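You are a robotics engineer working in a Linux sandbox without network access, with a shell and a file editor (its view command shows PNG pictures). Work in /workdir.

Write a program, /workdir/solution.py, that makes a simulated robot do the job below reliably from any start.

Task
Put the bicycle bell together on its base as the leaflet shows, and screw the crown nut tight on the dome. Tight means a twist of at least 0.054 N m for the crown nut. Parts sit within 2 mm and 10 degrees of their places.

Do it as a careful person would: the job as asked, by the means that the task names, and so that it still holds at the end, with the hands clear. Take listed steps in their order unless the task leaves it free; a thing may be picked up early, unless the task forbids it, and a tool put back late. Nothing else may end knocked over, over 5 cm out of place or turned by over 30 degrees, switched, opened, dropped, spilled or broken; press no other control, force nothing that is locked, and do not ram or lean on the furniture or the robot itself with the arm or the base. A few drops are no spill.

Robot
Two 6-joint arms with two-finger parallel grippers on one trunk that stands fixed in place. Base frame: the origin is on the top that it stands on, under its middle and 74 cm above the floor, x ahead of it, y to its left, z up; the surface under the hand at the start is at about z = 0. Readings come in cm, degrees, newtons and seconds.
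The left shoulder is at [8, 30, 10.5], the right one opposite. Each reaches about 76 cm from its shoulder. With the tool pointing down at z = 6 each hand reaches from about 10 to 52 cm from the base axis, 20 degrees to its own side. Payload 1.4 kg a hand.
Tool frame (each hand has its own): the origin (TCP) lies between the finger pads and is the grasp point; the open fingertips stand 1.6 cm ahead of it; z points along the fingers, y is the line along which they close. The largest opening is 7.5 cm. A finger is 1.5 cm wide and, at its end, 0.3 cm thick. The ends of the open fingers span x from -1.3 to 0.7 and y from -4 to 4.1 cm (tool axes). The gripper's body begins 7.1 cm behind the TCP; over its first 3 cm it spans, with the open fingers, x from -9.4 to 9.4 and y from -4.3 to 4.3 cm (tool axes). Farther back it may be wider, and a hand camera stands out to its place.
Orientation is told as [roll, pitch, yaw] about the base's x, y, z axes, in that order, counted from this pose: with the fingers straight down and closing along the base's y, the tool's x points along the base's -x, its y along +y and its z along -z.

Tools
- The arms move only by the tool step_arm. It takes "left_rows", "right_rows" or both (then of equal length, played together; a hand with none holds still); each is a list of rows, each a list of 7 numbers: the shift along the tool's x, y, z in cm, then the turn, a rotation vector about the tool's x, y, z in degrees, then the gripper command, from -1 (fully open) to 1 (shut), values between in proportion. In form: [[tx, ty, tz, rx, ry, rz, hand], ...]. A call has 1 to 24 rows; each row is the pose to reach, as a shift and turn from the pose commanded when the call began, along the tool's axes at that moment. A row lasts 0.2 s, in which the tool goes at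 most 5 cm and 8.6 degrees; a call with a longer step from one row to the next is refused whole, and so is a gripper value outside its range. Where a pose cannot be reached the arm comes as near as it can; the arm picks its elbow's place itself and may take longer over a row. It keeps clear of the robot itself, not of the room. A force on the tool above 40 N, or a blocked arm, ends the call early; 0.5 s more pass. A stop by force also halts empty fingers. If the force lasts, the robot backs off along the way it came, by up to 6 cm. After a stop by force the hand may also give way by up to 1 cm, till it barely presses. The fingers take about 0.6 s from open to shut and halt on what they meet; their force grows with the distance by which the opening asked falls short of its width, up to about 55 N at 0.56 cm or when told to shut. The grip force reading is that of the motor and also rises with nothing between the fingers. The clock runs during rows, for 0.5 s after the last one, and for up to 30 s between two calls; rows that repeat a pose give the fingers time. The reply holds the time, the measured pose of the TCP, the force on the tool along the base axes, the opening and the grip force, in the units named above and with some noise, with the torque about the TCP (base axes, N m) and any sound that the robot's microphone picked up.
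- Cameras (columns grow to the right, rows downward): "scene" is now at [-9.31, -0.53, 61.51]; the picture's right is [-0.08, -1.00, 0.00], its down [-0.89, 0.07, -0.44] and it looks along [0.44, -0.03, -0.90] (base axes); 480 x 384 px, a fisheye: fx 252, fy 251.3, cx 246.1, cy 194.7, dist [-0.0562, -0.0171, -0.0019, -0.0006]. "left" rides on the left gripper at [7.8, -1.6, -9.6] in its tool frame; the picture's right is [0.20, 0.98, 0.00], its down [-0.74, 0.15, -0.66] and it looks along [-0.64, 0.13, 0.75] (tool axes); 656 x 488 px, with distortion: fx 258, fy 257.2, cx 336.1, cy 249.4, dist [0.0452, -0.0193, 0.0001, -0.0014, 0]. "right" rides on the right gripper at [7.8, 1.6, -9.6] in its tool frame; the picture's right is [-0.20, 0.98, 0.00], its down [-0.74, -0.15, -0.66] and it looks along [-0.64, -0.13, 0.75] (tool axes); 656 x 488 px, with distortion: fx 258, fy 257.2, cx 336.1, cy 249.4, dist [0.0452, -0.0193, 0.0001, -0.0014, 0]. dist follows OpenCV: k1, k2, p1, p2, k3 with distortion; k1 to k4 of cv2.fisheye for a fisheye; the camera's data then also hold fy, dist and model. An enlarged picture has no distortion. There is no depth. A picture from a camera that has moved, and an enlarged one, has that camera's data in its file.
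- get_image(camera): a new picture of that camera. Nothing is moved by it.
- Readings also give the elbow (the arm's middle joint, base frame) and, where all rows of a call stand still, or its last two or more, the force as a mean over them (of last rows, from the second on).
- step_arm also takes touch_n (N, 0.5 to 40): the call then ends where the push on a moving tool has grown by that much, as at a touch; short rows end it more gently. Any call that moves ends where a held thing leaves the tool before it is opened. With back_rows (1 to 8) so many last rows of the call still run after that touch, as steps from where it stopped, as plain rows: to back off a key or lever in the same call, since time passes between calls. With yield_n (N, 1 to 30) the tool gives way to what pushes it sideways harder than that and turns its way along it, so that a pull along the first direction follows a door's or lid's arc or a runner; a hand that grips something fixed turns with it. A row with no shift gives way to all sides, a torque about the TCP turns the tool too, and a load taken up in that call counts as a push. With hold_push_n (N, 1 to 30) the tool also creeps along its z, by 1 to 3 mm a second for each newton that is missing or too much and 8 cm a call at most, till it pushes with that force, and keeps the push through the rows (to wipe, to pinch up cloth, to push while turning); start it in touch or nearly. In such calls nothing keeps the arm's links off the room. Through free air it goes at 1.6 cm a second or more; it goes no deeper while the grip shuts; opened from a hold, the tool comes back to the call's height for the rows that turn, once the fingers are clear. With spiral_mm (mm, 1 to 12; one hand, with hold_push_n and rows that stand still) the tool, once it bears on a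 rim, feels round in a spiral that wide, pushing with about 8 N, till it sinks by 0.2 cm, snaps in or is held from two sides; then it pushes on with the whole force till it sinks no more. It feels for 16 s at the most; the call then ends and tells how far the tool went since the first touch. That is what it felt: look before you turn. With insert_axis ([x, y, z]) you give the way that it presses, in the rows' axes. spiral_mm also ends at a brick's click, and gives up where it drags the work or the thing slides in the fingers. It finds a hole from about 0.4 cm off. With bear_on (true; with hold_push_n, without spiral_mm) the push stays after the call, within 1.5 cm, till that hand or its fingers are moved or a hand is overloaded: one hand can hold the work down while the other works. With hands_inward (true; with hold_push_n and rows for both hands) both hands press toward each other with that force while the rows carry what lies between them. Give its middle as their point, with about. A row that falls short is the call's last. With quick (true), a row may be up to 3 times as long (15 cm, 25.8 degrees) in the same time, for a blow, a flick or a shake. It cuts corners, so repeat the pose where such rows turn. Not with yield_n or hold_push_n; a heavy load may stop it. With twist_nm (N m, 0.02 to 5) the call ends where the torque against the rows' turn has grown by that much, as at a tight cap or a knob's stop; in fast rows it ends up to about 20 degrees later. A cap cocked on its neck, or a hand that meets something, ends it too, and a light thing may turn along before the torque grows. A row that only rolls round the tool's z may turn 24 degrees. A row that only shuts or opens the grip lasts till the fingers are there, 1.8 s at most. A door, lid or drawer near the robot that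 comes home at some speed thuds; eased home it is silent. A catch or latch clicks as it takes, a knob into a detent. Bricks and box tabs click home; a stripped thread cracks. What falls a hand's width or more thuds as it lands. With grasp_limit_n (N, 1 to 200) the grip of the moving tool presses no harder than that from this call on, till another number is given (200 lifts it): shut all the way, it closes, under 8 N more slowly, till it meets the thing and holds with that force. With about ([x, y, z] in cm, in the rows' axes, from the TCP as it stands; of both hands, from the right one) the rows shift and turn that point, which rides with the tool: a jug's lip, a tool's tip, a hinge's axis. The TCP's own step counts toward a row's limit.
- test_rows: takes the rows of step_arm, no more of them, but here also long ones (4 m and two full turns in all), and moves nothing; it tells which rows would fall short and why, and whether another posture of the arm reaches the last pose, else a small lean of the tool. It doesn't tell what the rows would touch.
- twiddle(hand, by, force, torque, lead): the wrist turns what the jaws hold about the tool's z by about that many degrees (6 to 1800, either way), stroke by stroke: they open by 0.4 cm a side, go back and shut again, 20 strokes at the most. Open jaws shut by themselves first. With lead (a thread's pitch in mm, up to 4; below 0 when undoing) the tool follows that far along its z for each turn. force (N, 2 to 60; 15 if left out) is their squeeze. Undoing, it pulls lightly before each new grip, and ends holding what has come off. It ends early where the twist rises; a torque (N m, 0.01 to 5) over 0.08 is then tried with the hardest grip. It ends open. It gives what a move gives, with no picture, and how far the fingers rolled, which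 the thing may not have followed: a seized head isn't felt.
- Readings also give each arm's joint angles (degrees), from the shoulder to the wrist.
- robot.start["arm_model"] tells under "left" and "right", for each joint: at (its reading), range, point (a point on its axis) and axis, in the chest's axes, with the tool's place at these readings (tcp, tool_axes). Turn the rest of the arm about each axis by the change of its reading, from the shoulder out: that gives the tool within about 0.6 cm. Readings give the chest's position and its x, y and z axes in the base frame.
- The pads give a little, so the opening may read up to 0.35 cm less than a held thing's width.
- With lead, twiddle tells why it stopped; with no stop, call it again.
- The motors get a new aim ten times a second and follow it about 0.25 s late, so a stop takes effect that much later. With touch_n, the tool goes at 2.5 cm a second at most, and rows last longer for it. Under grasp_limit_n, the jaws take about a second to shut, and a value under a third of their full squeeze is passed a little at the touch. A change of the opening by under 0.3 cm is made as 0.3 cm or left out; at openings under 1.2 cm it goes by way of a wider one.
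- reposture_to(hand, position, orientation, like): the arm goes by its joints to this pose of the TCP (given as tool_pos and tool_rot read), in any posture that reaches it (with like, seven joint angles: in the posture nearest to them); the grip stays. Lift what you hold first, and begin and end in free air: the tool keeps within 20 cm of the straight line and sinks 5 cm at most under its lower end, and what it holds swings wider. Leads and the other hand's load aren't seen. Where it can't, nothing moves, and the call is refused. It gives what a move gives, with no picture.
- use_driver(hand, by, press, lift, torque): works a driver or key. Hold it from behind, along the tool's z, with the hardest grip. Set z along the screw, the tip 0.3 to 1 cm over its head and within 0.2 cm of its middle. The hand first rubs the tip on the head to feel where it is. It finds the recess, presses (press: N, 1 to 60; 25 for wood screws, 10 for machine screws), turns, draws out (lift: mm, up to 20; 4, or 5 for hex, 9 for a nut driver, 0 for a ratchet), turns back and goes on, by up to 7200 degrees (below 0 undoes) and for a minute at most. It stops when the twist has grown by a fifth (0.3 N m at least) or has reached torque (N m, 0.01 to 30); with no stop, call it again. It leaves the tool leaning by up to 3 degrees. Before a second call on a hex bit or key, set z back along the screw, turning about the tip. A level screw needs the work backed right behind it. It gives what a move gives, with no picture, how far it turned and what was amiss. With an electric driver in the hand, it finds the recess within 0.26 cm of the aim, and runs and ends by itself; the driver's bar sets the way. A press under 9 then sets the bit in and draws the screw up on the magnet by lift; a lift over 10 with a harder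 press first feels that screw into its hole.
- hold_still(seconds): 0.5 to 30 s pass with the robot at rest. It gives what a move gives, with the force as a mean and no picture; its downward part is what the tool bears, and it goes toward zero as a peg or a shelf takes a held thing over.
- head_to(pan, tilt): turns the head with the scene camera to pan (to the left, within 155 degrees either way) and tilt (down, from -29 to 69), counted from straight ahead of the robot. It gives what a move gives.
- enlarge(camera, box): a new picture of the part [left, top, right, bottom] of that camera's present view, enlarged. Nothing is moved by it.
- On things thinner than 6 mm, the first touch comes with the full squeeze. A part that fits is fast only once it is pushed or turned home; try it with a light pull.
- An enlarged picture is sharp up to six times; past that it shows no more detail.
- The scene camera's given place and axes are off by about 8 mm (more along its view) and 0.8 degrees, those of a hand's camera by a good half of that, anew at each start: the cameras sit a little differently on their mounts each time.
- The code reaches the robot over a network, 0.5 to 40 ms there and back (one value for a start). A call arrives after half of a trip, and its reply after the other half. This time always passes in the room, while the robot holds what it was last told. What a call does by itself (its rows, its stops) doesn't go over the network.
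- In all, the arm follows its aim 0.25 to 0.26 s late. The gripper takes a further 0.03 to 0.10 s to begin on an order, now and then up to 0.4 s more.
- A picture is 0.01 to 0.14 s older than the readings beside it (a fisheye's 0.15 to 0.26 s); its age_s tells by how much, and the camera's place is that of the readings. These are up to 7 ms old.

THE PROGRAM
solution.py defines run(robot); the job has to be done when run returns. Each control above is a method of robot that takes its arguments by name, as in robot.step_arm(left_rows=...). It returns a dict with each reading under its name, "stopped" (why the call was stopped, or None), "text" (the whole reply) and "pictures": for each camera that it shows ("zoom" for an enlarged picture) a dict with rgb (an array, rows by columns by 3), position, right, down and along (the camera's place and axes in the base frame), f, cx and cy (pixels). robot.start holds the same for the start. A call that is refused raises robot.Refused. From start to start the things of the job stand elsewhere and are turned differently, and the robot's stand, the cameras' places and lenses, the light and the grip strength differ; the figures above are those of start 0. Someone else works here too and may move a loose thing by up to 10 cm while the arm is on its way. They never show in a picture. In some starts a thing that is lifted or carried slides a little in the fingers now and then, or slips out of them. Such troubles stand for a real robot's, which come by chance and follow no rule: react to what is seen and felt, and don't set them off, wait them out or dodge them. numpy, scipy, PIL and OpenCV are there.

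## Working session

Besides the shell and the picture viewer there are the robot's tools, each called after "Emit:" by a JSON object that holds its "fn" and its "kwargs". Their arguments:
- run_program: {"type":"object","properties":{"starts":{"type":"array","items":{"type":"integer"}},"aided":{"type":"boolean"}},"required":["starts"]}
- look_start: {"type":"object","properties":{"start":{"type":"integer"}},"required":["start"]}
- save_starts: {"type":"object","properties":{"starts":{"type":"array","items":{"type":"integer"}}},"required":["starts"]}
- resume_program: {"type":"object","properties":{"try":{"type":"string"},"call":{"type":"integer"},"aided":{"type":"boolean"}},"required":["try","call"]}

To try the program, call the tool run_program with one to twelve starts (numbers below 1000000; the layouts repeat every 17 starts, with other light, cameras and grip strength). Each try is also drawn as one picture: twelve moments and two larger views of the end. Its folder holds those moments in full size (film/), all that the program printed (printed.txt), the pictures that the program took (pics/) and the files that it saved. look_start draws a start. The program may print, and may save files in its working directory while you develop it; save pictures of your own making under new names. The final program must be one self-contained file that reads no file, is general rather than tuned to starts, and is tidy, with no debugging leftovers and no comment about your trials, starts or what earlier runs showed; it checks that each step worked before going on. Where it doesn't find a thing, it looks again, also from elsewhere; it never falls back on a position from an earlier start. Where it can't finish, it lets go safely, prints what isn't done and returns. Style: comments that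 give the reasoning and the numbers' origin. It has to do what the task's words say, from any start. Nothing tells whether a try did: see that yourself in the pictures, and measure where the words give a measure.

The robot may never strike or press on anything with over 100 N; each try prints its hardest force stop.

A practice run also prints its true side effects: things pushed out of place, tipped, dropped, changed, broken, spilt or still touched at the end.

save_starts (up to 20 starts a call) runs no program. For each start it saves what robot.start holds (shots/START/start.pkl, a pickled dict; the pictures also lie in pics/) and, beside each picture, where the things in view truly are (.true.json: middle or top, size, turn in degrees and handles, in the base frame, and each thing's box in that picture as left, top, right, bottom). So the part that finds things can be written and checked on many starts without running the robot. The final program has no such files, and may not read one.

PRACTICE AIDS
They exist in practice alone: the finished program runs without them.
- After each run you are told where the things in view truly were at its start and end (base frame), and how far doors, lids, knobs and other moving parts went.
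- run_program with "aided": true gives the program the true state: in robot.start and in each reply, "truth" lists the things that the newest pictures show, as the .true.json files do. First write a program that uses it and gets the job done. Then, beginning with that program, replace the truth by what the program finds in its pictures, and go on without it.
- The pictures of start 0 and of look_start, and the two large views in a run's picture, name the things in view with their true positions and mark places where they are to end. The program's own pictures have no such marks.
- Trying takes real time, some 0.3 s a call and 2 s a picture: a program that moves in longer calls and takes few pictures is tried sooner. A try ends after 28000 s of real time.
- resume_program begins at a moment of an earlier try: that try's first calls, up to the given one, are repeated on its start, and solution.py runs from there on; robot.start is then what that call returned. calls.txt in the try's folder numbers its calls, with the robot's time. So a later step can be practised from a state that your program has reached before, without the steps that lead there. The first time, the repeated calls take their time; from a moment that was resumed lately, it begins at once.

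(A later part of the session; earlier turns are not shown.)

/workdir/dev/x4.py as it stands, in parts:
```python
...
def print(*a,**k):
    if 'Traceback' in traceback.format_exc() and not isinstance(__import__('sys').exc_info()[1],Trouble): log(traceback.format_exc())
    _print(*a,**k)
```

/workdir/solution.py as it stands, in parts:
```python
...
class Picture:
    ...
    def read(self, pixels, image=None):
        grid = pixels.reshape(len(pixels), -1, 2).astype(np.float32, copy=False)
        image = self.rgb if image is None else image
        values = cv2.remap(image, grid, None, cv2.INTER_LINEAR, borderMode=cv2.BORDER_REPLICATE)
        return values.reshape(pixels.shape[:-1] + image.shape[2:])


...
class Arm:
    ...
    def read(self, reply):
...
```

```bash
cd /workdir && sed -n 1386,1800p solution.py
```

```text
class Hold:
    """A way to hold a part: `held` is its pose in the tool's axes, `start` and `goal` are its poses before and after.

    `play` is how much wider than the part the fingers are as they come down around it, `aside` is how
    far their middle then lies beside the part's, and `skew` is the turn that they give it as they shut.
    """

    def __init__(self, arm, part, grip, start, goal, merit):
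        self.arm, self.part, self.start, self.goal, self.merit = arm, part, start, goal, merit
        self.held, self.width = inv(part.grips[grip]), part.widths[grip]
        self.play, self.aside, self.skew = TAKE_PLAY, 0.0, np.eye(4)

    @property
    def tool(self):
        """The tool's pose for taking the part."""
        return self.start @ inv(self.held)

    @property
    def place(self):
        return self.arm.tool @ self.held

    @property
    def firm(self):
        """Whether the opening is that of the part; the pads give by about 0.1 cm."""
        return abs(self.arm.width + 0.1 - self.width) < 0.32

    def found_at(self, T):
        """Takes in a new sight of the part: the hand follows its place and heading, but not the less certain lean."""
        spot = apply(inv(self.held), TIP * UP)
        before, now = apply(self.start, spot), apply(T, spot)
        tool = shifted(swung(self.tool, before, rotvec(T @ inv(self.start)) * UP), now - before)
        self.start, self.held = T, inv(tool) @ T


def rate_tools(room, arm, part, tools, widths, play, lift, most_lean=MOST_LEAN, slack=0.0):
    """How good each pose of the tool is for taking or leaving the part; -inf where it can't be had.

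    The hand has to reach that pose and one `lift` above it. With `slack`, the fingers may brush things.
    """
    merits, lean = np.full(len(tools), -np.inf), angle_between(tools[:, :3, 2], -UP)
    k = np.nonzero(lean < most_lean)[0]
    k = k[room.headroom(tools[k], widths[k] + play) > 0.03 - slack]
    if not len(k):
        return merits
    angles = arm.angles_for(tools[k])
    leeway = np.minimum(arm.leeway(angles), arm.leeway(arm.angles_for(shifted(tools[k], UP * lift))))
    k, angles, leeway = (values[leeway > 1.5] for values in (k, angles, leeway))
    if not len(k):
        return merits
    # The fingertips may come close to what lies below them, but should keep off what lies beside them.
    low, beside, above = (room.gaps(shifted(tools[k], UP * h), widths[k], widths[k] + play, part.name)
                          for h in (0, 0.25, 1.2))
    low, beside = np.minimum(low, room.headroom(tools[k], widths[k] + play)), np.minimum(beside, above)
    merit = 4.0 * (np.minimum(beside, 0.25) + np.minimum(low, 0)) + 1.5 * np.minimum(low, 0.2)
    merit += 0.04 * np.minimum(leeway, 12) - 0.015 * lean[k]
    # The wrist should have room left to roll either way.
    merit -= 0.01 * np.maximum(np.abs(angles[:, -1] - arm.chain.limits[-1].mean()) - 70, 0)
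    # The hand's own camera should see its fingertips.
    sightlines = np.linspace(TIP * UP, arm.mount[:3, 3], 14)[3:] @ tools[k, :3, :3].swapaxes(1, 2) + tools[k, None, :3, 3]
    merit -= 1.5 * (cKDTree(room.cloud(part.name)).query(sightlines)[0].min(1) < 0.5)
    free = (np.minimum(low, beside - 0.02) > 0.02 - slack) & (link_gaps(arm, angles, room.cloud()) > 0)
    merits[k] = np.where(free, merit, -np.inf)
    return merits


def rate_grips(room, arm, part, tools, usable, play, lift, slack=0.0):
    """The same for each usable grip of the part, given a row of poses of the tool for each grip."""
    merits, count = np.full(tools.shape[:2], -np.inf), tools.shape[1]
    tools, widths = tools[usable].reshape(-1, 4, 4), np.repeat(part.widths[usable], count)
    merits[usable] = rate_tools(room, arm, part, tools, widths, play, lift, slack=slack).reshape(-1, count)
    return merits


class Picks:
    """All the ways in which the hands can take a part from where it lies, with the hand rolled by `skew` degrees."""

    def __init__(self, room, arms, part, start, play=TAKE_PLAY, slack=0.0, skew=0.0):
        self.room, self.part, self.starts, self.play, self.skew = room, part, start @ part.spins, play, pose(turn=skew * UP)
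        grips, usable = part.grips @ self.skew, np.ones(len(part.grips), bool)
        if skew:
            # Only the spring's coil, 0.58 cm wide, is slim enough to swing into line as the fingers shut.
            gaps = hand_gap(in_axes_of(grips, thinned(part.dots, 0.2)), 0.58 + play, 0.58 + play, 7.0).min(1)
            usable = (part.widths < 0.6) & (gaps > 0.15)
        self.tools = self.starts @ grips[:, None]
        self.merits = {arm: rate_grips(room, arm, part, self.tools, usable, play, 1.5, slack) for arm in arms}
        self.shunned = {arm: np.zeros(self.merits[arm].shape, bool) for arm in arms}

    def shun(self, arm, tool, for_good=False):
        """Makes the ways within 1.5 cm and 25 degrees of one that has failed count less; the second time, not at all."""
        D = inv(tool) @ self.tools
        like = (norm(D[..., :3, 3], axis=-1) < 1.5) & (np.einsum("...ii", D) > 2 + 2 * np.cos(np.radians(25)))
        self.merits[arm][like] -= np.where(self.shunned[arm][like] | for_good, np.inf, 1.0)
        self.shunned[arm] |= like

    def best(self, holds):
        """The best of the holds, with as much play as there is room for; or None."""
        hold = max((hold for hold in holds if hold.merit > -np.inf), key=lambda hold: hold.merit, default=None)
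        if hold:
            hold.held, hold.skew = inv(self.skew) @ hold.held, self.skew
            extras, spare = np.linspace(0, (MOST_PLAY - self.play) / 2, 7), []
            for side in (1, -1):
                tools = np.array([shifted(hold.tool, 0.25 * UP) @ pose((0, side * extra / 2, 0)) for extra in extras])
                wide = hold.width + self.play + extras
                gaps = np.minimum(self.room.gaps(tools, hold.width, wide, self.part.name), self.room.headroom(tools, wide))
                spare.append(extras[gaps >= min(gaps[0] - 0.01, 0.25)].max())
            # The fingers come down evenly, but where one is short of room the other keeps its usual play.
            spare = np.minimum(spare, max(min(spare), (TAKE_PLAY - self.play) / 2))
            hold.play, hold.aside = self.play + spare.sum(), (spare[0] - spare[1]) / 2
            hold.held[1, 3] -= hold.aside
        return hold

    def for_goal(self, goal, lift, usable=True):
        """The best way to bring the part to that pose with one grip, or None."""
        part, goals, holds = self.part, goal @ self.part.spins, []
        for arm, taking in self.merits.items():
            putting = rate_grips(self.room, arm, part, goals @ part.grips[:, None], (taking.max(1) > -np.inf) & usable,
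                                 RELEASE_PLAY, lift)
            # With the fingers closing along x, the other hand's camera sees between them from the side.
            putting += 0.3 * np.abs(part.grips[:, :3, 1] @ goals[:, 0, :3].T)
            merits = taking.max(1) + putting.max(1) - part.flaws
            k = merits.argmax()
            holds.append(Hold(arm, part, k, self.starts[taking[k].argmax()], goals[putting[k].argmax()], merits[k]))
        return self.best(holds)

    def for_turning(self):
        """The best way to take the part so as to lay it down again, upright or nearer to that; or None."""
        holds, lean = [], angle_between(self.part.grips[:, :3, 2], -UP)
        for arm, taking in self.merits.items():
            merits = taking.max(1) - self.part.flaws - 0.01 * lean - 0.1 * np.maximum(lean - MOST_LEAN, 0)
            k = merits.argmax()
            holds.append(Hold(arm, self.part, k, self.starts[taking[k].argmax()], None, merits[k]))
        return self.best(holds)


def free_spots(room, part, arm):
    """Up to four level places with room around them, near the middle of both hands' reach."""
    spots = np.array(list(product(np.arange(16, 40, 2.0), np.arange(-24, 25, 2.0), [0.0])))
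    # Within some 15 cm of either shoulder, the hand would meet its own arm.
    spots = spots[norm(np.abs(spots[:, :2]) - np.abs(arm.chain.points[0, :2]), axis=1) > 17]
    around = spots[:, None] + at_height(circle(part.size / 2 + 1.5, n=8), 0)
    floors = room.floor(around)
    spots[:, 2] = floors[:, 0]
    things = room.cloud(part.name)
    free = cKDTree(things[things[:, 2] < 12, :2]).query(spots[:, :2])[0] - part.size / 2
    merits = np.where((np.ptp(floors, axis=1) == 0) & (free > 1.5), np.minimum(free, 5), -np.inf)
    # The gripper's body, which passes at about the base's height, needs 12 cm around the post to turn freely.
    merits += 0.5 * np.minimum(norm((spots - room.bell[:3, 3])[:, :2], axis=1), 12) - 0.2 * norm(spots[:, :2] - (28, 0), axis=1)
    chosen = []
    while len(chosen) < 4 and merits.max() > -np.inf:
        chosen.append(spots[merits.argmax()])
        merits[norm(spots - chosen[-1], axis=1) < 7] = -np.inf
    return chosen


def put_downs(room, hold):
    """Poses of the tool for laying a held part down, as upright as the hand can turn it. The best one comes first."""
    arm, part, tool = hold.arm, hold.part, inv(hold.held)
    # Over the last 25 degrees a part falls upright by itself. If more are left, the hand leans further,
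    # which lets the part drop by up to 4 cm; it then tips onto another face. The dome has no face on its
    # side, and rights itself only from under 67 degrees, so for it the hand lies nearly level.
    lean = angle_between(tool[:3, 2], -UP)
    has_side = any(abs(rest[2]) < 0.5 for rest in part.rests)
    most = 37.0 if lean < 37 + 25 else 55.0 if has_side else 90.0
    tool = pose(turn=unit(turn_between(tool[:3, 2], -UP)) * max(lean - most, 0)) @ tool
    dots = apply(tool @ hold.held, part.dots)
    low = min(dots[:, 2].min(), hand_corners(tool[None], hold.width + RELEASE_PLAY)[..., 2].min())
    tool = shifted(tool, -np.r_[dots.mean(0)[:2], low - 0.15])
    tools = np.array([level(*spot, yaw) @ tool for spot in free_spots(room, part, arm) for yaw in range(0, 360, 20)])
    merits = np.concatenate([rate_tools(room, arm, part, batch, np.full(18, hold.width), RELEASE_PLAY, 1.5, most + 1)
                             for batch in tools.reshape(-1, 18, 4, 4)] or [[]])
    return [tools[k] for k in np.argsort(-merits, kind="stable") if merits[k] > -np.inf]


def drags(room, arms, part, T):
    """Ways to draw a part to where it has more room, with shut fingers pressed on it: (hand, pose of the tool, shift)."""
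    dots, things = apply(T, part.dots), room.cloud(part.name)
    things = things[np.abs(things[:, 2] - dots[:, 2].min() - 4.15) < 4]
    shifts = at_height(np.concatenate([circle(radius, n=16) for radius in (1, 2, 3)]), 0)
    paths = thinned(dots, 0.2) + shifts[:, None, None] * np.linspace(0, 1, 7)[:, None, None]
    # On its way the part must not run into anything, nor up a step.
    gaps, steps = cKDTree(things).query(paths)[0].min(-1), (room.bearer(paths) - paths[..., 2]).max(-1)
    free = (gaps.min(1) > min(gaps[0, 0], 0.25) - 0.05) & (steps.max(1) < max(steps[0, 0], 0) + 0.1)
    merits = np.minimum(cKDTree(things[:, :2]).query(paths[:, -1, :, :2])[0].min(-1), 2.5)
    merits -= 0.1 * norm(dots.mean(0) + shifts - (28, 0, 0), axis=1)
    top = dots[(dots[:, 2] - 0.3 * norm((dots - dots.mean(0))[:, :2], axis=1)).argmax()]
    tools = np.array([hand_pose(top, *angles) @ pose((-0.06, 0, -TIP))
                      for angles in product(range(0, 360, 30), range(-30, 31, 15), range(-30, 31, 15))])
    for shift in shifts[free][np.argsort(-merits[free])][:8]:
        rates = np.array([sum(rate_tools(room, arm, part, shifted(tools, shift * share), np.zeros(len(tools)), 0.0, 1.5)
                              for share in (0, 0.5, 1)) for arm in arms])
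        if rates.max() > -np.inf:
            side, k = np.unravel_index(rates.argmax(), rates.shape)
            yield arms[side], tools[k], shift


def within_reach(arm, T):
    """Joint angles for the pose, leaning the fingers outward about their tips as far as the wrist's limit asks."""
    tip = apply(T, TIP * UP)
    axis = unit(np.cross(tip - arm.chain.points[0], UP))
    angles = arm.angles_for([pose(tip, axis * lean) @ pose(-tip) @ T for lean in np.arange(0, 40, 1.5)])
    good = arm.leeway(angles) > 1.0
    if not good.any():
        raise NoWay(f"the {arm.side} hand can't reach {np.round(tip, 1)}")
    return angles[good.argmax()]


def raised(arm, angles, height):
    """The posture with the shoulder turned up until the TCP is at that height; that never hits the wrist's limit."""
    options = angles - np.outer(np.arange(0, 60, 1.0), np.eye(6)[1])
    high = arm.poses_at(options)[:, 2, 3] >= height
    return options[high.argmax() if high.any() else -1]


def free_ways(room, arm, goal, load=None):
    """Free ways to the goal posture, as corners in joint angles: straight, or over and before the things between."""
    here = arm.angles
    if room.path_gap(arm, [here, goal], load) > 0:
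        yield [goal]
    for aside, back, height in product((0, 3), (0, 5, 12), (7, 10, 13, 16, 20)):
        ends, tops = [], []
        try:
            for T in arm.poses_at([here, goal]):
                # A hand under the cup or the lever has to move aside as it rises.
                T = shifted(T, UP * np.clip(height - T[2, 3], 0, 7) + aside * unit((T - room.bell)[:3, 3] * (1, 1, 0)))
                # The leaflet stands behind everything else, so a way nearer to the robot passes it.
                nearer = (-np.clip(T[0, 3] - 22, 0, back), 0, 0)
                ends.append(within_reach(arm, T))
                tops.append(raised(arm, within_reach(arm, shifted(T, nearer)), height))
        except NoWay:
            continue
        way = [ends[0], *tops, ends[1], goal]
        if room.path_gap(arm, [here] + way, load) > 0:
            yield way


# ----------------------------------------------------------------------------------------------
# Keeping track of where things are.
# ----------------------------------------------------------------------------------------------

# Furniture may stand beside the table, so nothing is sought further to the side than the parked arms reach.
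ELBOW_ROOM = 47.0


class Head:
    """The scene camera; `camera` is the best guess of its pose."""

    def __init__(self, robot):
        self.robot, self.lens, self.camera, self.cast = robot, None, None, np.zeros(2)

    def turn(self, pan, tilt):
        self.robot.head_to(pan=pan, tilt=tilt)
        self.lens = self.robot.get_image(camera="scene")["pictures"]["scene"]
        self.camera = camera_pose(self.lens)

    def look(self, point, span):
        return enlarged(self.robot, "scene", self.lens, self.camera, self.cast, point, span)

    def overview(self):
        place, along = self.camera[:3, 3], self.camera[:3, 2]
        return self.look(place - along * place[2] / along[2], 32)


class Workplace:
    """The table as the cameras show it, and the hands' ways over it. All poses count from the base as first seen."""

    def __init__(self, robot):
        self.robot, self.room, self.parts, self.head = robot, Room(), kit(), Head(robot)
        self.arms = [Arm(robot, side) for side in ("left", "right")]
        self.bell, self.leaflet = None, None
        self.places, self.fitted = {}, []  # each part's last known pose; the parts that are in
        self.looks = {part: [] for part in self.parts}  # the directions from which each part has been inspected
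        self.falls = {}  # where a part was when it left the fingers, until it has been found again

    def other(self, arm):
        return self.arms[1 - self.arms.index(arm)]

    def set_bell(self, T):
        for part in self.fitted:
            self.set_place(part, T @ inv(self.bell) @ self.places[part])
        self.bell = self.room.bell = T
        dots = BASE.dots(0.12)
        self.room.clouds["base"] = apply(T, np.r_[dots[dots[:, 2] > -0.3], thinned(dots, 0.4)])

    def set_board(self, T):
        self.room.board = level(*T[:2, 3], -TABLE_TOP, yaw_of(T))
        pegs = BOARD.dots(0.25)
        rim = np.concatenate([np.linspace(a, b, 200) for a, b in zip(CORNERS, np.roll(CORNERS, 1, 0))])
        self.room.clouds["board"] = apply(self.room.board, np.r_[pegs[pegs[:, 2] > BOARD_TOP + 0.1], at_height(rim, BOARD_TOP)])

    def set_place(self, part, T):
        self.places[part] = T
        self.room.clouds[part.name] = apply(T, part.dots)

    def claim(self, part, T):
        """Notes a part that has been seen from close by; another that was taken to be there is somewhere else."""
        for other in self.kin(part):
            if other in self.places and norm((self.places[other] - T)[:2, 3]) < 1.2:
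                self.forget(other)
        self.set_place(part, T)

    def forget(self, part):
        self.places.pop(part, None)
        self.room.clouds.pop(part.name, None)

    def in_cup(self, point):
        x, y, z = apply(inv(self.bell), point)
        return np.hypot(x, y) < 4.5 and z > -1.0

    def kin(self, part):
        """The parts still to go in that are of this one's colour, and so may be mistaken for it; itself among them."""
        return [other for other in self.parts if other.colour is part.colour and other not in self.fitted or other is part]

    def is_twin(self, part, T):
        """Whether what seems to be the part at pose T is its twin, which is in already. One on top lies 0.36 cm higher."""
        twins = [other for other in self.fitted if other.size == part.size and other is not part]
        return any(norm(apply(T, part.middle) - apply(self.places[twin], twin.middle)) < 0.25 for twin in twins)

    def loose_screens(self, near, without, reach=8.0):
        """The fingers, and the parts near a place, but for those named."""
        solid = fingers(self.arms[0].width).at(self.arms[0].tool) + fingers(self.arms[1].width).at(self.arms[1].tool)
        for part, T in self.places.items():
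            if part not in without and norm(T[:3, 3] - near) < reach:
                solid += part.solid.at(T)
        return solid

    def screens(self, near, *without):
        """What may hide a part at that place from a hand's camera."""
        solid = self.loose_screens(near, without) + BASE.at(self.bell)
        return solid if self.room.floor(near) else solid + SLAB.at(self.room.board)

    def all_screens(self, *without):
        solid = self.loose_screens(self.bell[:3, 3], without, np.inf) + BASE.at(self.bell)
        return solid if self.leaflet is None else solid + LEAFLET.at(self.leaflet)

    def landmark(self, broad):
        """What the cameras go by, in the base's frame: the base and, if `broad`, also the board, the lever and the dome."""
        solid = BASE + BOARD.at(inv(self.bell) @ self.room.board) if broad else BASE
        for part in self.fitted:
            shape = part.solid.at(inv(self.bell) @ self.places[part])
            solid += shape if broad and part in (self.parts[0], self.parts[-2]) else shape.mute()
        return solid

    def arm_screens(self):
        return self.arms[0].solid() + self.arms[1].solid()

    # ---- moving about

    def travel(self, arm, goal, load=None):
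        """Takes the first free way that the robot, which knows its own body best, has nothing against."""
        self.room.clouds["other arm"] = self.other(arm).solid().dots(1.5)
        try:
            ways = islice(free_ways(self.room, arm, goal, load), 5)
            way = next((way for way in ways if not arm.shortfall(arm.path(way))), None)
        finally:
            del self.room.clouds["other arm"]
        if way is None:
            raise NoWay(f"the {arm.side} hand has no free way")
        arm.trail += [arm.angles, *way[:-1]]
        arm.swing(arm.path(way))

    def park(self, arm):
        """Draws the hand back to beside its shoulder, where it hides nothing from the head."""
        home = arm.chain.inverse(hand_pose((24, 40 * arm.outward, 14)))[0]
        while np.abs(arm.angles - home).max() > 3:
            try:
                self.travel(arm, home)
                break
            except NoWay:
                # The way by which it came was free, so it goes back a stretch of that.
                aims = arm.trail and arm.path([arm.trail.pop()])
                if not aims or arm.shortfall(aims):
                    raise
                arm.swing(aims)
        arm.trail.clear()

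    def viewpoints(self, arm, targets, offsets, screens, shunned):
        """Postures from which the hand's camera sees the targets, as (merit, joint angles, direction of view).

        The targets' middle is at one of the offsets in the tool's axes; the shunned directions count less.
        """
        point = targets.mean(0)
        tools = np.array([hand_pose(point, yaw, pitch) @ pose(np.negative(spot))
                          for spot, pitch, yaw in product(offsets, (-8, -22, -36), range(-180, 180, 15))])
        tools = tools[angle_between(point - (tools @ arm.mount)[:, :3, 3], -UP) < 78]
        angles = arm.angles_for(tools)
        tools, angles = (values[arm.leeway(angles) > 2.5] for values in (tools, angles))
        if not len(tools):
            return []
        gaps = self.room.clearance(arm, angles)
        gaps[np.abs(arm.chain.forward(angles)[1][..., 1]).max(1) > ELBOW_ROOM + 2] = 0
        found = []
        for camera, posture, gap in zip((tools @ arm.mount)[gaps > 1.5], angles[gaps > 1.5], gaps[gaps > 1.5]):
            ray = point - camera[:3, 3]
            novelty = min([60.0] + [angle_between(ray, other) for other in shunned])
            merit = 3 * in_sight(camera, targets, screens).mean() + 0.1 * min(gap, 4) + 0.015 * novelty - 0.04 * norm(ray)
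            # Steep views show most; the hand should look in from its own side, and not move further than it must.
            merit += -0.01 * angle_between(ray, -UP) - 0.3 * arm.outward * unit(ray)[1] - 0.002 * norm(posture - arm.angles)
            found.append((merit, posture, ray))
        return found

    def go_and_look(self, options):
        """Takes up the best of the viewpoints, given as (merit, joint angles, direction, arm), that has a free way."""
        for _, posture, ray, arm in sorted(options, key=lambda option: -option[0])[:6]:
            try:
                arm.opening = 7.5
                self.travel(arm, posture)
                return arm, ray
            except NoWay:
                continue
        raise NoWay("no hand finds a place to look from")

    # ---- the base, and what the arms learn from it

    def find_base(self):
        """The base's pose as the head sees it, and the picture; its blue plinth is about 8 cm across."""
```

```bash
cd /workdir && sed -n 1801,2170p solution.py
```

```text
        wide, screens, best = self.head.overview(), self.arm_screens(), Fit(None)
        for _, pixel in patches(wide, BLUE, 8.0, screens)[:8]:
            x, y, _ = wide.ground(pixel, 3.0)
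            # The base bears out some 3/4 of its edges; the leaflet's drawings of it, up to 1/2.
            picture = self.head.look((x, y, 3.0), 14) if best.support < 0.68 else None
            if picture is not None:
                guesses = [level(x, y, -TABLE_TOP, yaw) for yaw in range(-90, 91, 10)]
                fit = search([picture], BASE, guesses, flat(5), (2, 2, 1, 0.8, 0.8, 5), screens, rough=True)[0]
                fit.pictures, best = [picture], max(best, fit, key=lambda fit: fit.support)
        if best.support < 0.58:
            raise Trouble("the bell's base isn't to be seen")
        return best.T, best.pictures[0]

    def find_origin(self):
        """Where the head sees the foot of its own mast. The camera's errors put that up to 3 cm from the origin."""
        picture = self.head.look(4 * UP, 9)
        fit = search([picture], MAST, [np.eye(4)], flat(4), (2, 2, 0.7, 0.01, 0.01, 0.01))[0] if picture else Fit(None)
        return fit.T[:3, 3] * (1, 1, 0) if fit.support > 0.6 else np.zeros(3)

    def find_kit(self):
        """Finds base, board and leaflet. Base and board stand level on the table, which corrects the camera's pose."""
        base, close = self.find_base()
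        wide, screens = self.head.overview(), self.arm_screens() + BASE.at(base)
        guesses = [base @ level(0, 0, 0, yaw) for yaw in range(-30, 31, 5)]
        board = search([wide], BOARD, guesses, flat(8), (2, 2, 0.3, 0.3, 0.3, 3), screens)[0]
        if board.support < 0.55:
            raise Trouble("the board isn't to be seen")
        both = refine([close, wide], BASE + BOARD.at(inv(base) @ board.T), base, (2, 2, 1, 0.8, 0.8, 1))
        bell = level(*both.T[:2, 3], -TABLE_TOP, yaw_of(both.T))
        self.head.camera = bell @ inv(both.T) @ self.head.camera
        origin = self.find_origin()
        self.set_bell(shifted(bell, -origin))
        wide.camera = close.camera = self.head.camera = shifted(self.head.camera, -origin)
        self.set_board(refine([close, wide], BOARD, self.bell @ inv(base) @ board.T, (1, 1, 1, 1, 1, 2), screens).T)
        self.head.cast = colour_cast(close, self.room.board)

        # The leaflet stands somewhere behind the board and about faces the robot.
        guesses = [level(self.bell[0, 3] + 20, self.bell[1, 3], 0, yaw) for yaw in range(-30, 31, 4)]
        guesses = [shifted(T, (dx, dy, 0)) for T in guesses for dx in (-6, 6) for dy in (-10, 10)]
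        fit = search([wide], LEAFLET, guesses, np.diag((6, 10, 0))[:2], (3, 3, 0.2, 0.3, 1, 3), screens, tries=6)[0]
        if fit.support < 0.65:
            raise Trouble("the leaflet, which the hands must keep clear of, isn't to be seen")
        self.leaflet = fit.T
        self.room.clouds["leaflet"] = apply(fit.T, LEAFLET.dots(1.0))

    def find_fingers(self, arm):
        """Learns where the camera sits on the hand, from the fingers in its picture."""
        arm.open_to(4.9)
        tool = arm.tool
        picture = arm.look(apply(tool, 0.6 * UP), 3.6)
        axes = picture.camera[:3, :3].T
        guesses = [shifted(tool, axes[2] * depth) for depth in (0, -0.6, 0.6, -1.2, 1.2)]
        fit = search([picture], fingers(arm.width), guesses, 1.5 * axes[:2], (0.5, 0.5, 0.5, 0.4, 0.15, 0.4))[0]
        if fit.support > 0.55:
            arm.mount = inv(fit.T) @ picture.camera
        return fit.support > 0.55

    def sight(self, arm, height=0.5, span=3.6, unsure=False, broad=False):
        """A picture of the base whose camera is placed by the base in it; the arm learns from it."""
        picture = arm.look(apply(self.bell, height * UP), span)
        landmark, screens, fit = self.landmark(False), self.loose_screens(self.bell[:3, 3], self.fitted), Fit(self.bell)
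        if broad:
            # The dome leaves too few of the base's edges to search by, so the arm has to be near the truth already.
            self.orient(arm)
            picture.camera, landmark = arm.tool @ arm.mount, self.landmark(True)
            fit = refine([picture], landmark, self.bell, (0.2, 0.2, 0.2, 0.4, 0.4, 0.4), screens, reaches=(12, 6, 3))
            if fit.support < 0.7:
                # Turning the nut makes the base creep round on the board by a few degrees.
                fit = fit.unless(refine([picture], self.landmark(False), fit.T, (0.3, 0.3, 0.2, 0.4, 0.4, 2), screens,
                                        reaches=(20, 12, 6, 3)))
        elif not unsure:
            fit = search([picture], landmark, [self.bell], flat(0.5), (0.3, 0.3, 0.3, 0.5, 0.5, 0.5), screens, tries=1)[0]
        # Readings may be 10 degrees and 5 cm off at first; once learnt, the joints' play leaves 1.5 cm.
        for lean, radius in ((0, 1.5), (4, 4.5), (8, 6.0))[:3 if unsure else 1]:
            if fit.support < 0.65:
                fit = fit.unless(search_around(picture, landmark, self.bell, lean, radius, screens))
        if fit.support < 0.58:
            raise Trouble(f"the {arm.side} camera doesn't find the base where it was")
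        arm.learn(self.bell, fit)
        picture.camera = self.bell @ inv(fit.T) @ picture.camera
        return picture

    def orient(self, arm):
        """Lets the arm learn from whatever its camera sees of board and base, wherever it is."""
        picture, T = arm.wide_view(), pose(apply(arm.tool, TIP * UP))
        landmark = (self.landmark(True).at(self.bell) + LEAFLET.at(self.leaflet).mute()).at(inv(T))
        screens = self.loose_screens(T[:3, 3], self.fitted, np.inf) + PALM.at(arm.tool) + self.other(arm).solid()
        fit = refine([picture], landmark, T, (0.3, 0.3, 0.3, 0.6, 0.6, 0.6), screens, reaches=(10, 5, 3), count=300)
        miss = offset(T, fit.T)
        # The arm is seldom off by half as much as this; a fit that is has taken one edge for another.
        if fit.support > 0.7 and fit.count > 80 and norm(miss[:3]) < 0.6 and norm(miss[3:]) < 1.4:
            # The board's edges are a little rounded, which limits what they can tell.
            fit.covariance += np.diag(np.square([0.02, 0.02, 0.02, 0.06, 0.06, 0.06]))
            arm.learn(T, fit)

    def calibrate(self, arm):
        """Looks at the base from several sides, which shows what the arm's readings get wrong."""
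        views = []
        for x, y, z, yaw, pitch in ((-4, 12, 17, -45, -20), (-9, 4, 16, 0, -15), (0, 10, 16, -90, -15), (-4, 5, 14, -30, -5),
                                    (-6, 8, 17, -20, -20), (-2, 14, 15, -70, -15)):
            T = hand_pose(self.bell[:3, 3] * (1, 1, 0) + (x, arm.outward * y, z), arm.outward * yaw, pitch)
            try:
                posture = within_reach(arm, T)
                if self.room.clearance(arm, posture[None])[0] < 1.0:
                    continue
                self.travel(arm, posture)
                arm.cast = colour_cast(self.sight(arm, -1.0, 7.0, unsure=True), self.room.board)
                views.append(arm.wide_view())
            except Trouble:
                continue
            if len(views) == 4:
                break
        if len(views) < 2:
            raise Trouble(f"the {arm.side} camera doesn't find the base")
        # The hand's camera tells more finely than the head's where the board lies.
        screens = self.all_screens() + fingers(arm.width).at(arm.tool)
        self.set_board(refine(views, BOARD, self.room.board, (0.1, 0.1, 0.001, 0.001, 0.001, 0.3), screens, reaches=(5, 3)).T)
        self.park(arm)

    def survey(self):
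        for pan, tilt in ((0, 55), (20, 50), (-20, 50), (0, 45)):
            try:
                self.head.turn(pan, tilt)
                self.find_kit()
                break
            except Trouble as trouble:
                print(f"With the head at {pan}, {tilt}: {trouble}.")
        else:
            raise Trouble("the kit isn't to be seen")
        for arm in self.arms:
            self.park(arm)
        self.review()
        for arm in self.arms:
            # Dark fingers show badly against a shadow, but well against the board.
            for T in (None, hand_pose(self.bell[:3, 3] * (1, 1, 0) + (-6, arm.outward * 12, 17))):
                if T is not None:
                    self.travel(arm, within_reach(arm, T))
                if self.find_fingers(arm):
                    break
            else:
                raise Trouble(f"the {arm.side} camera doesn't find its fingers")
            arm.opening = 7.5
            self.calibrate(arm)

    def check_base(self):
        """Follows the base if it has been moved."""
        picture, screens = self.head.look(self.bell[:3, 3] - 3 * UP, 10), self.loose_screens(self.bell[:3, 3], ())
        fit = search([picture], BASE, [self.bell], flat(1.0), (1, 1, 0.01, 0.01, 0.01, 3), screens, tries=1)[0]
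        try:
            T = fit.T if fit.support > 0.55 else self.find_base()[0]
        except Trouble:
            return  # A dome that has dropped onto the post hides it; the hands' cameras will tell.
        # The head tells the base's place to 0.3 cm and 0.3 degrees.
        if norm(T[:2, 3] - self.bell[:2, 3]) > 0.5 or abs(yaw_of(T) - yaw_of(self.bell)) > 0.9:
            self.set_bell(level(*T[:2, 3], -TABLE_TOP, yaw_of(T)))
            for arm in self.arms:
                arm.doubt(0.5, 1.5)
                self.calibrate(arm)

    # ---- the parts

    def tiles(self, columns):
        """Pictures from the head, each of some 20 cm of the table within the hands' reach."""
        pictures = (self.head.look((x, self.bell[1, 3] + y, 0), 10) for x in (10, 26, 44) for y in columns)
        return [picture for picture in pictures if picture is not None]

    def candidates(self, part, pictures, screens, thorough=False):
        """Grounded fits of the part at the spots that look most like it; the likeliest comes first."""
        spots = []
        for picture in pictures:
            found = patches(picture, part.colour, part.girth, screens) + (outlines(picture, part, screens) if thorough else [])
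            spots += [(clearness, picture, pixel) for clearness, pixel in found if picture.inside(pixel, 12)]
        points = [self.places[other][:3, 3] for other in self.kin(part) if other in self.places and other is not part]
        fits = []
        for clearness, picture, pixel in sorted(spots, key=lambda spot: -spot[0]):
            point = picture.ground(pixel, self.room.floor(picture.ground(pixel, 0.5)) + 0.5) - 0.5 * UP
            # The robot's own feet are no parts, and nothing can be taken from behind the leaflet.
            taken = min(norm(point[:2]) - 5.7, *(norm((point - arm.chain.points[0])[:2]) - 6.5 for arm in self.arms))
            depth, aside, _ = apply(inv(self.leaflet), point)
            beyond = abs(point[1]) > ELBOW_ROOM or depth > (2 if abs(aside) < 21 else 12)
            if taken < 0 or beyond or any(norm((point - other)[:2]) < 1.2 for other in points):
                continue
            points.append(point)
            fit, eye = identify(picture, part, point, 0.3 * part.size + 0.3, screens)[0], picture.camera[:3, 3]
            # From 1 cm nearer, so that a part on a peg isn't taken to lie behind the peg.
            fit.T = self.room.grounded(part, shifted(fit.T, unit(eye - point)), eye)
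            # From the head, edges tell little about the smallest parts; their patches have a clearness of 0.2 and more.
            fit.score = fit.score * np.clip(clearness / 0.2, 0, 1) ** 2 + 0.5 * clearness
            fit.pictures = [picture]
            fits.append(fit)
            if len(fits) == (12 if thorough else 6):
                break
        return sorted(fits, key=lambda fit: -fit.score)

    def review(self):
        """With both hands drawn back, checks that things are where they were, and looks for those that aren't."""
        for arm in self.arms:
            self.park(arm)
        self.check_base()
        tiles, arms = self.tiles((-21, 0, 21)), self.arm_screens()
        # The spring is the least plain, so it comes last, when the others are known.
        for part in sorted(self.parts, key=lambda part: part.colour is BLACK):
            if part in self.fitted:
                continue
            screens, least = self.all_screens(part) + arms, 0.3
            if part in self.places:
                T = self.places[part]
                if self.in_cup(T[:3, 3]) or in_sight(self.head.camera, apply(T, part.dots[::9]), screens).mean() < 0.6:
                    continue
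                tile = min(tiles, key=lambda tile: norm(tile.pixels(T[:3, 3]) - (tile.width / 2, tile.height / 2)))
                fit = search([tile], part.solid, [T], flat(1.0), (0.6, 0.6, 0.3, 2, 2, 3), screens, tries=2)[0]
                least = max(least, judge(tile, part, fit, screens).score + 0.25)
                if fit.score > 0.45:
                    continue
            for fit in self.candidates(part, tiles, screens)[:1]:
                if fit.score > least:
                    self.set_place(part, fit.T)

    def look_at(self, part, point, radius):
        """Brings the hand that sees the place best to look at it; gives that hand."""
        targets = point + at_height(np.r_[circle(radius, n=10), circle(radius / 2, n=6)], 0.3)
        screens, shunned = self.all_screens(*self.kin(part)) + SLAB.at(self.room.board), self.looks[part][-4:]
        offsets = [(1.5, 0, depth) for depth in (7, 11, 15) if depth > 1.5 * radius]
        options = [(*option, arm) for arm in self.arms for option in self.viewpoints(arm, targets, offsets, screens, shunned)]
        if options:
            self.park(self.other(max(options, key=lambda option: option[0])[3]))
        arm, ray = self.go_and_look(options)
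        self.looks[part].append(ray)
        self.orient(arm)
        return arm

    def inspect(self, part, point, radius):
        """A close look for the part within `radius` of a point on the floor. Gives the likeliest fit."""
        try:
            arm = self.look_at(part, point, part.size / 2 + radius / 3)
        except NoWay:
            return Fit(self.bell)
        picture = arm.look(point + 0.5 * UP, 0.6 * part.size + radius)
        screens, eye = self.screens(point, *self.kin(part)), picture.camera[:3, 3]
        fit = scrutinise(picture, part, point, radius, screens, self.room)
        # A ring's edges fit the nut's knurling fairly well, so the other kind of part has its say.
        for rival in [other for other in self.kin(part) if other.size != part.size][-1:]:
            claim = scrutinise(picture, rival, point, radius, screens, self.room)
            same = angle_between(apply(claim.T, rival.middle) - eye, apply(fit.T, part.middle) - eye) < 3.5
            if claim.score > max(fit.score, FOUND):
                self.claim(rival, self.room.grounded(rival, claim.T, eye))
                fit.score *= not same
        if fit.score < FOUND or not self.in_cup(apply(fit.T, part.middle)):
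            fit.T = self.room.grounded(part, fit.T, eye)
            return fit
        # In the cup it may lie on anything, so the other hand's camera has to tell its height.
        self.stand_by(self.other(arm), apply(fit.T, part.dots[::9]), arm.tool, part)
        both = self.watch(arm, part, fit.T, 1.0, 8.0)
        fit.T = both.T if both.support > 0.5 else fit.T
        if self.is_twin(part, fit.T):
            fit.score = 0.0
            self.forget(part)
        return fit

    def leads(self, part):
        """Places where the part may be, with their radius: the likeliest first, then further and further afield."""
        def under(T):
            middle = apply(T, part.middle)
            return np.r_[middle[:2], apply(T, part.dots)[:, 2].min()], 1.5

        cup, fall, last = (apply(self.bell, 0.5 * UP), 2.8), self.falls.pop(part, None), self.places.get(part)
        # The cup comes first: a ring that has dropped onto its pin must not get its twin put on top of it.
        if fall is not None and self.in_cup(fall):
            yield cup
        if last is not None:
            yield under(last)
            self.forget(part)
        if fall is not None and not self.in_cup(fall):
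            yield np.r_[fall[:2], self.room.floor(fall)], 4.0
        # It may have been taken for another of its colour.
        yield from [under(self.places[other]) for other in self.kin(part) if other in self.places]
        for arm in self.arms:
            self.park(arm)
        screens = self.all_screens(part) + self.arm_screens()
        fits = self.candidates(part, self.tiles((-42, -21, 0, 21, 42)), screens, thorough=True)
        likely = sum(fit.score > 0.3 for fit in fits[:3])
        yield from (under(fit.T) for fit in fits[:likely])
        # The head doesn't see well into the cup, nor behind the base.
        yield from [cup] * 2
        yield from ((apply(self.bell, (7, y, BOARD_TOP)), 4.0) for y in (3, -3))
        yield from (under(fit.T) for fit in fits[likely:6] if fit.score > 0.15)
        yield from ((apply(self.bell, (x, 0, PLINTH[2])), 4.0) for x in (-2.5, 2.5))
        for x, y in product((4, -10, -22), (12, -12, 28, -28)):
            point = self.bell[:3, 3] * (1, 1, 0) + (x, y, 0)
            try:
                arm = self.look_at(part, point, 8.0)
            except NoWay:
                continue
            fits = self.candidates(part, [arm.look(point, 11)], self.all_screens(part))
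            yield from (under(fit.T) for fit in fits[:2] if fit.score > 0.3)

    def revisit(self, part):
        """Brings both hands to look at a part where it was last seen, at the base. Gives the nearer hand and the fit."""
        T = self.places[part]
        arm = self.look_at(part, apply(T, part.middle), max(part.size / 2, 1.5))
        self.stand_by(self.other(arm), apply(T, part.dots[::9]), arm.tool, part)
        return arm, self.watch(arm, part, T, 0.35, 8.0)

    def locate(self, part):
        # In the cup, other parts may hide too much of it for a search from scratch.
        if part in self.places and self.in_cup(self.places[part][:3, 3]):
            with suppress(NoWay):
                fit = self.revisit(part)[1]
                if fit.support > 0.62 and fit.count > 150 and not self.is_twin(part, fit.T):
                    self.claim(part, fit.T)
                    return fit.T
        for point, radius in self.leads(part):
            fit = self.inspect(part, point, radius)
            middle = apply(fit.T, part.middle)
            if 0.2 < fit.score < FOUND + 0.1 or fit.score > FOUND and radius > 3:
                # A faint or distant sighting is followed up from another side.
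                again = self.inspect(part, np.r_[middle[:2], apply(fit.T, part.dots)[:, 2].min()], 1.5)
                fit = again if again.score > fit.score - 0.2 else fit
            if fit.score > FOUND:
                self.claim(part, fit.T)
                return fit.T
        raise Lost(f"the {part.name} isn't to be found")

    # ---- seeing a part at the base with both hands' cameras

    def stand_by(self, arm, targets, tool, part):
        """Brings a hand to where its camera sees the targets from the side.

        The other hand works at about that pose, or up to 4 cm above it, and rolls as far as the part asks.
        """
        worker, roll = self.other(arm), 220.0 if part is self.parts[-1] else 50.0 if part.round else 20.0
        postures = np.array([within_reach(worker, shifted(tool, height * UP)) for height in (0, 4)]).repeat(7, 0)
        postures[:, -1] = np.clip(postures[:, -1] + roll * np.tile(np.linspace(-1, 1, 7), 2), *(0.95 * worker.chain.limits[-1]))
        taken = np.concatenate([worker.solid(posture).dots(2.0) for posture in (worker.angles, *postures)])
        taken = thinned(taken, 1.5)
        screens = self.screens(self.bell[:3, 3], part) + fingers(worker.width).at(tool)
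        shunned = [targets.mean(0) - (tool @ worker.mount)[:3, 3]]

        def apart(posture):
            hand = hand_gap(apply(inv(arm.poses_at(posture)[0]), taken), 0.0, 7.5)
            return min(hand.min(), link_gaps(arm, posture, taken)[0])

        # At these places in the tool's axes the targets show between the open fingers, from 30 to 45 cm.
        offsets = [(-16, 0, 9), (-20, 0, 9), (-19, 0, 13), (-23, 0, 15), (-27, 0, 17), (-30, 0, 15)]
        options = self.viewpoints(arm, targets, offsets, screens, shunned)
        gaps, least = [apart(posture) for _, posture, _ in options], 0.0
        # The arms' shapes are known to about 3 cm, so the robot is asked, too, whether they would meet.
        for _ in range(3):
            self.go_and_look([(merit + 0.15 * min(gap, 5), *rest, arm) for (merit, *rest), gap in zip(options, gaps) if gap > least])
            if "other arm" not in worker.shortfall(list(worker.chain.forward(postures)[0])):
                return
            least = apart(arm.angles) + 2.5
            if least > max(gaps):
                return

    def both_sights(self, arm, part, T):
        height = np.clip(apply(inv(self.bell) @ T, part.middle)[2], 0.5, 2.2)
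        broad = part in self.parts[-2:]  # The dome hides the cup.
        return [self.sight(hand, height, 5.1 if broad else 3.6, broad=broad) for hand in (arm, self.other(arm))]

    def watch(self, arm, part, T, radius, lean=0.0, pictures=None):
        """Fits a part at the base that lies within `radius` and about `lean` degrees of pose T."""
        self.set_place(part, T)
        pictures = pictures or self.both_sights(arm, part, T)
        screens = self.screens(T[:3, 3], part)
        turns = [np.zeros(3)] + [axis * angle for axis in np.r_[np.eye(3), -np.eye(3)]
                                 for angle in np.arange(lean, 0, -max(7.0, lean / 8))]
        guesses = [swung(T, apply(T, part.middle), turn @ arm.tool[:3, :3].T) for turn in turns]
        give = 2.0 + lean / 30
        fit = search(pictures, part.solid, guesses, np.eye(3) * radius, (0.2, 0.2, 0.2, give, give, give), screens,
```

```bash
cd /workdir && awk 'length>120 {print FILENAME":"FNR": "$0}' solution.py | cut -d: -f2-; python3 - <<'EOF'
import ast,collections
t=ast.parse(open('/workdir/solution.py').read())
# unused locals / globals
loads=collections.Counter(n.id for n in ast.walk(t) if isinstance(n,ast.Name) and isinstance(n.ctx,ast.Load))
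attrs=collections.Counter(n.attr for n in ast.walk(t) if isinstance(n,ast.Attribute) and isinstance(n.ctx,ast.Load))
for n in t.body:
    if isinstance(n,(ast.FunctionDef,ast.ClassDef)) and not loads[n.name]: print('unused def',n.name)
    if isinstance(n,ast.Assign):
        for m in ast.walk(n):
            if isinstance(m,ast.Name) and isinstance(m.ctx,ast.Store) and not loads[m.id]: print('unused global',m.id)
    if isinstance(n,(ast.Import,ast.ImportFrom)):
        for a in n.names:
            if not loads[a.asname or a.name]: print('unused import',a.name)
    if isinstance(n,ast.ClassDef):
        for m in n.body:
            if isinstance(m,ast.FunctionDef) and not m.name.startswith('__') and not attrs[m.name]: print('unused method',n.name,m.name)
for n in ast.walk(t):
    if isinstance(n,ast.Attribute) and isinstance(n.ctx,ast.Store) and not attrs[n.attr]: print('unused attr',n.attr,n.lineno)
    if isinstance(n,ast.FunctionDef):
        l={m.id for m in ast.walk(n) if isinstance(m,ast.Name) and isinstance(m.ctx,ast.Load)}
        s={m.id for m in ast.walk(n) if isinstance(m,ast.Name) and isinstance(m.ctx,ast.Store)}|{a.arg for a in n.args.args}
        if s-l-{'_','self'}: print('unused local',n.name,s-l-{'_'})
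EOF
```

```text
254: DOME_SEAT, NUT_SEAT, THREAD_TOP = 0.5, 2.62, 3.11  # heights of undersides; the last is the nut's where it meets the thread
365: MAST = lathe([(4.97, 0), (4.97, 4.5)], n=32) + (block((-3.3, -3.3, 4.5), (3.3, 3.3, 6.3)) + lathe([(3.2, 6.3), (3.2, 10.5)])
416:         self.sides = self.unlike([rotmat((*turn, 0)) @ UP for tilt in range(0, 181, 15) for turn in circle(tilt, n=72)], 14)
456:         Part("double gear", gear_solid(), CREAM, 26, [((0, 0, 0.45), Y, 1.8, square)], (0.2, 0.12), centre, PIN_TOP, 0.12),
656:     """Fits a pose to the pictures' edges. `doubt` says how far it may lie from `prior`, along and about the room's axes."""
733:     steps = np.minimum(2 * (norm(spans, axis=1) / (shrinks / scales).min()).astype(int) + 3, int(5e5 ** (1 / len(spans))))
760:     return refine([picture], solid, search([picture], solid, guesses, axes[:2], doubt, screens, tries=6)[0].T, doubt, screens,
893:     """From 0.2 to 1, how plainly the spring's turns show. A shadow along an edge has its shape and colour, but no ribs."""
903:     """From 0.4 to 1.6, how well the holes are where pose T has them. Little else tells gear and nut from upside down."""
932:     """Notes where the board's rim runs in the picture. It would bear out any straight edge, so those along it don't count."""
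1157:         """Sends the motors through the aims, one a row. Unless `exact`, the robot may trim those that it can't reach."""
1223:         """Takes the load off fingertips that bear on something. Else one of them sticks, and shutting moves the hand."""
1269:     ends = np.array([(x, y * side, z) for z, back, _, y in FINGER[[1, -3, -2, -1]] for x in (back, FRONT) for side in (1, -1)])
1444:     sightlines = np.linspace(TIP * UP, arm.mount[:3, 3], 14)[3:] @ tools[k, :3, :3].swapaxes(1, 2) + tools[k, None, :3, 3]
1463:         self.room, self.part, self.starts, self.play, self.skew = room, part, start @ part.spins, play, pose(turn=skew * UP)
1474:         """Makes the ways within 1.5 cm and 25 degrees of one that has failed count less; the second time, not at all."""
1489:                 gaps = np.minimum(self.room.gaps(tools, hold.width, wide, self.part.name), self.room.headroom(tools, wide))
1532:     merits += 0.5 * np.minimum(norm((spots - room.bell[:3, 3])[:, :2], axis=1), 12) - 0.2 * norm(spots[:, :2] - (28, 0), axis=1)
1560:     """Ways to draw a part to where it has more room, with shut fingers pressed on it: (hand, pose of the tool, shift)."""
1673:         self.room.clouds["board"] = apply(self.room.board, np.r_[pegs[pegs[:, 2] > BOARD_TOP + 0.1], at_height(rim, BOARD_TOP)])
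1696:         return [other for other in self.parts if other.colour is part.colour and other not in self.fitted or other is part]
1699:         """Whether what seems to be the part at pose T is its twin, which is in already. One on top lies 0.36 cm higher."""
1721:         """What the cameras go by, in the base's frame: the base and, if `broad`, also the board, the lever and the dome."""
1780:             merit = 3 * in_sight(camera, targets, screens).mean() + 0.1 * min(gap, 4) + 0.015 * novelty - 0.04 * norm(ray)
1782:             merit += -0.01 * angle_between(ray, -UP) - 0.3 * arm.outward * unit(ray)[1] - 0.002 * norm(posture - arm.angles)
1872:             fit = search([picture], landmark, [self.bell], flat(0.5), (0.3, 0.3, 0.3, 0.5, 0.5, 0.5), screens, tries=1)[0]
1899:         for x, y, z, yaw, pitch in ((-4, 12, 17, -45, -20), (-9, 4, 16, 0, -15), (0, 10, 16, -90, -15), (-4, 5, 14, -30, -5),
1917:         self.set_board(refine(views, BOARD, self.room.board, (0.1, 0.1, 0.001, 0.001, 0.001, 0.3), screens, reaches=(5, 3)).T)
1971:             found = patches(picture, part.colour, part.girth, screens) + (outlines(picture, part, screens) if thorough else [])
2024:         options = [(*option, arm) for arm in self.arms for option in self.viewpoints(arm, targets, offsets, screens, shunned)]
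2098:         """Brings both hands to look at a part where it was last seen, at the base. Gives the nearer hand and the fit."""
2133:         postures[:, -1] = np.clip(postures[:, -1] + roll * np.tile(np.linspace(-1, 1, 7), 2), *(0.95 * worker.chain.limits[-1]))
2149:             self.go_and_look([(merit + 0.15 * min(gap, 5), *rest, arm) for (merit, *rest), gap in zip(options, gaps) if gap > least])
2215:         return norm(miss[:, :2], axis=1).max() < 0.15 and -miss[:, 2].min() < part.rise - 0.07 and tilt_of(T) < 12 + part.roll
2230:                 return search([picture], part.solid, guesses, flat(radius), (radius, radius, 0.3, give, give, 3), screens)[0]
2281:         for play, slack, skew in ((TAKE_PLAY, 0, 0), (0.4, 0, 0), (0.16, 0.04, 0), (MOST_PLAY, 0, 28), (MOST_PLAY, 0, -28),
2294:         here = [norm(tool[:3, 3] - middle) < 1.5 + part.size / 2 and not shunned for _, tool, shunned in self.tried[part]]
2313:         """Draws a part out of a tight spot. The fingertips, pressed on it with some 6 N, grip better than the table does."""
2354:         arm.play(arm.path([within_reach(arm, shifted(arm.tool, h * UP)) for h in np.linspace(0, rise, 4)[1:]], pace=0.8))
2371:             return tilt_of(T) < 26 and self.way_in(Picks(self.room, self.arms, part, swung(T, T[:3, 3], lean_of(part, T))))
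2432:             if height < ready + 0.2 and aside < 0.04 + 0.006 * step and angle_between(hold.place[:3, 2], seat[:3, 2]) < 2:
2445:             hold.arm.nudge(miss.mean(0) + height * UP, turn * (norm(turn) > 1.2), apply(hold.place, hold.part.holes.mean(0)), pace=0.3)
```

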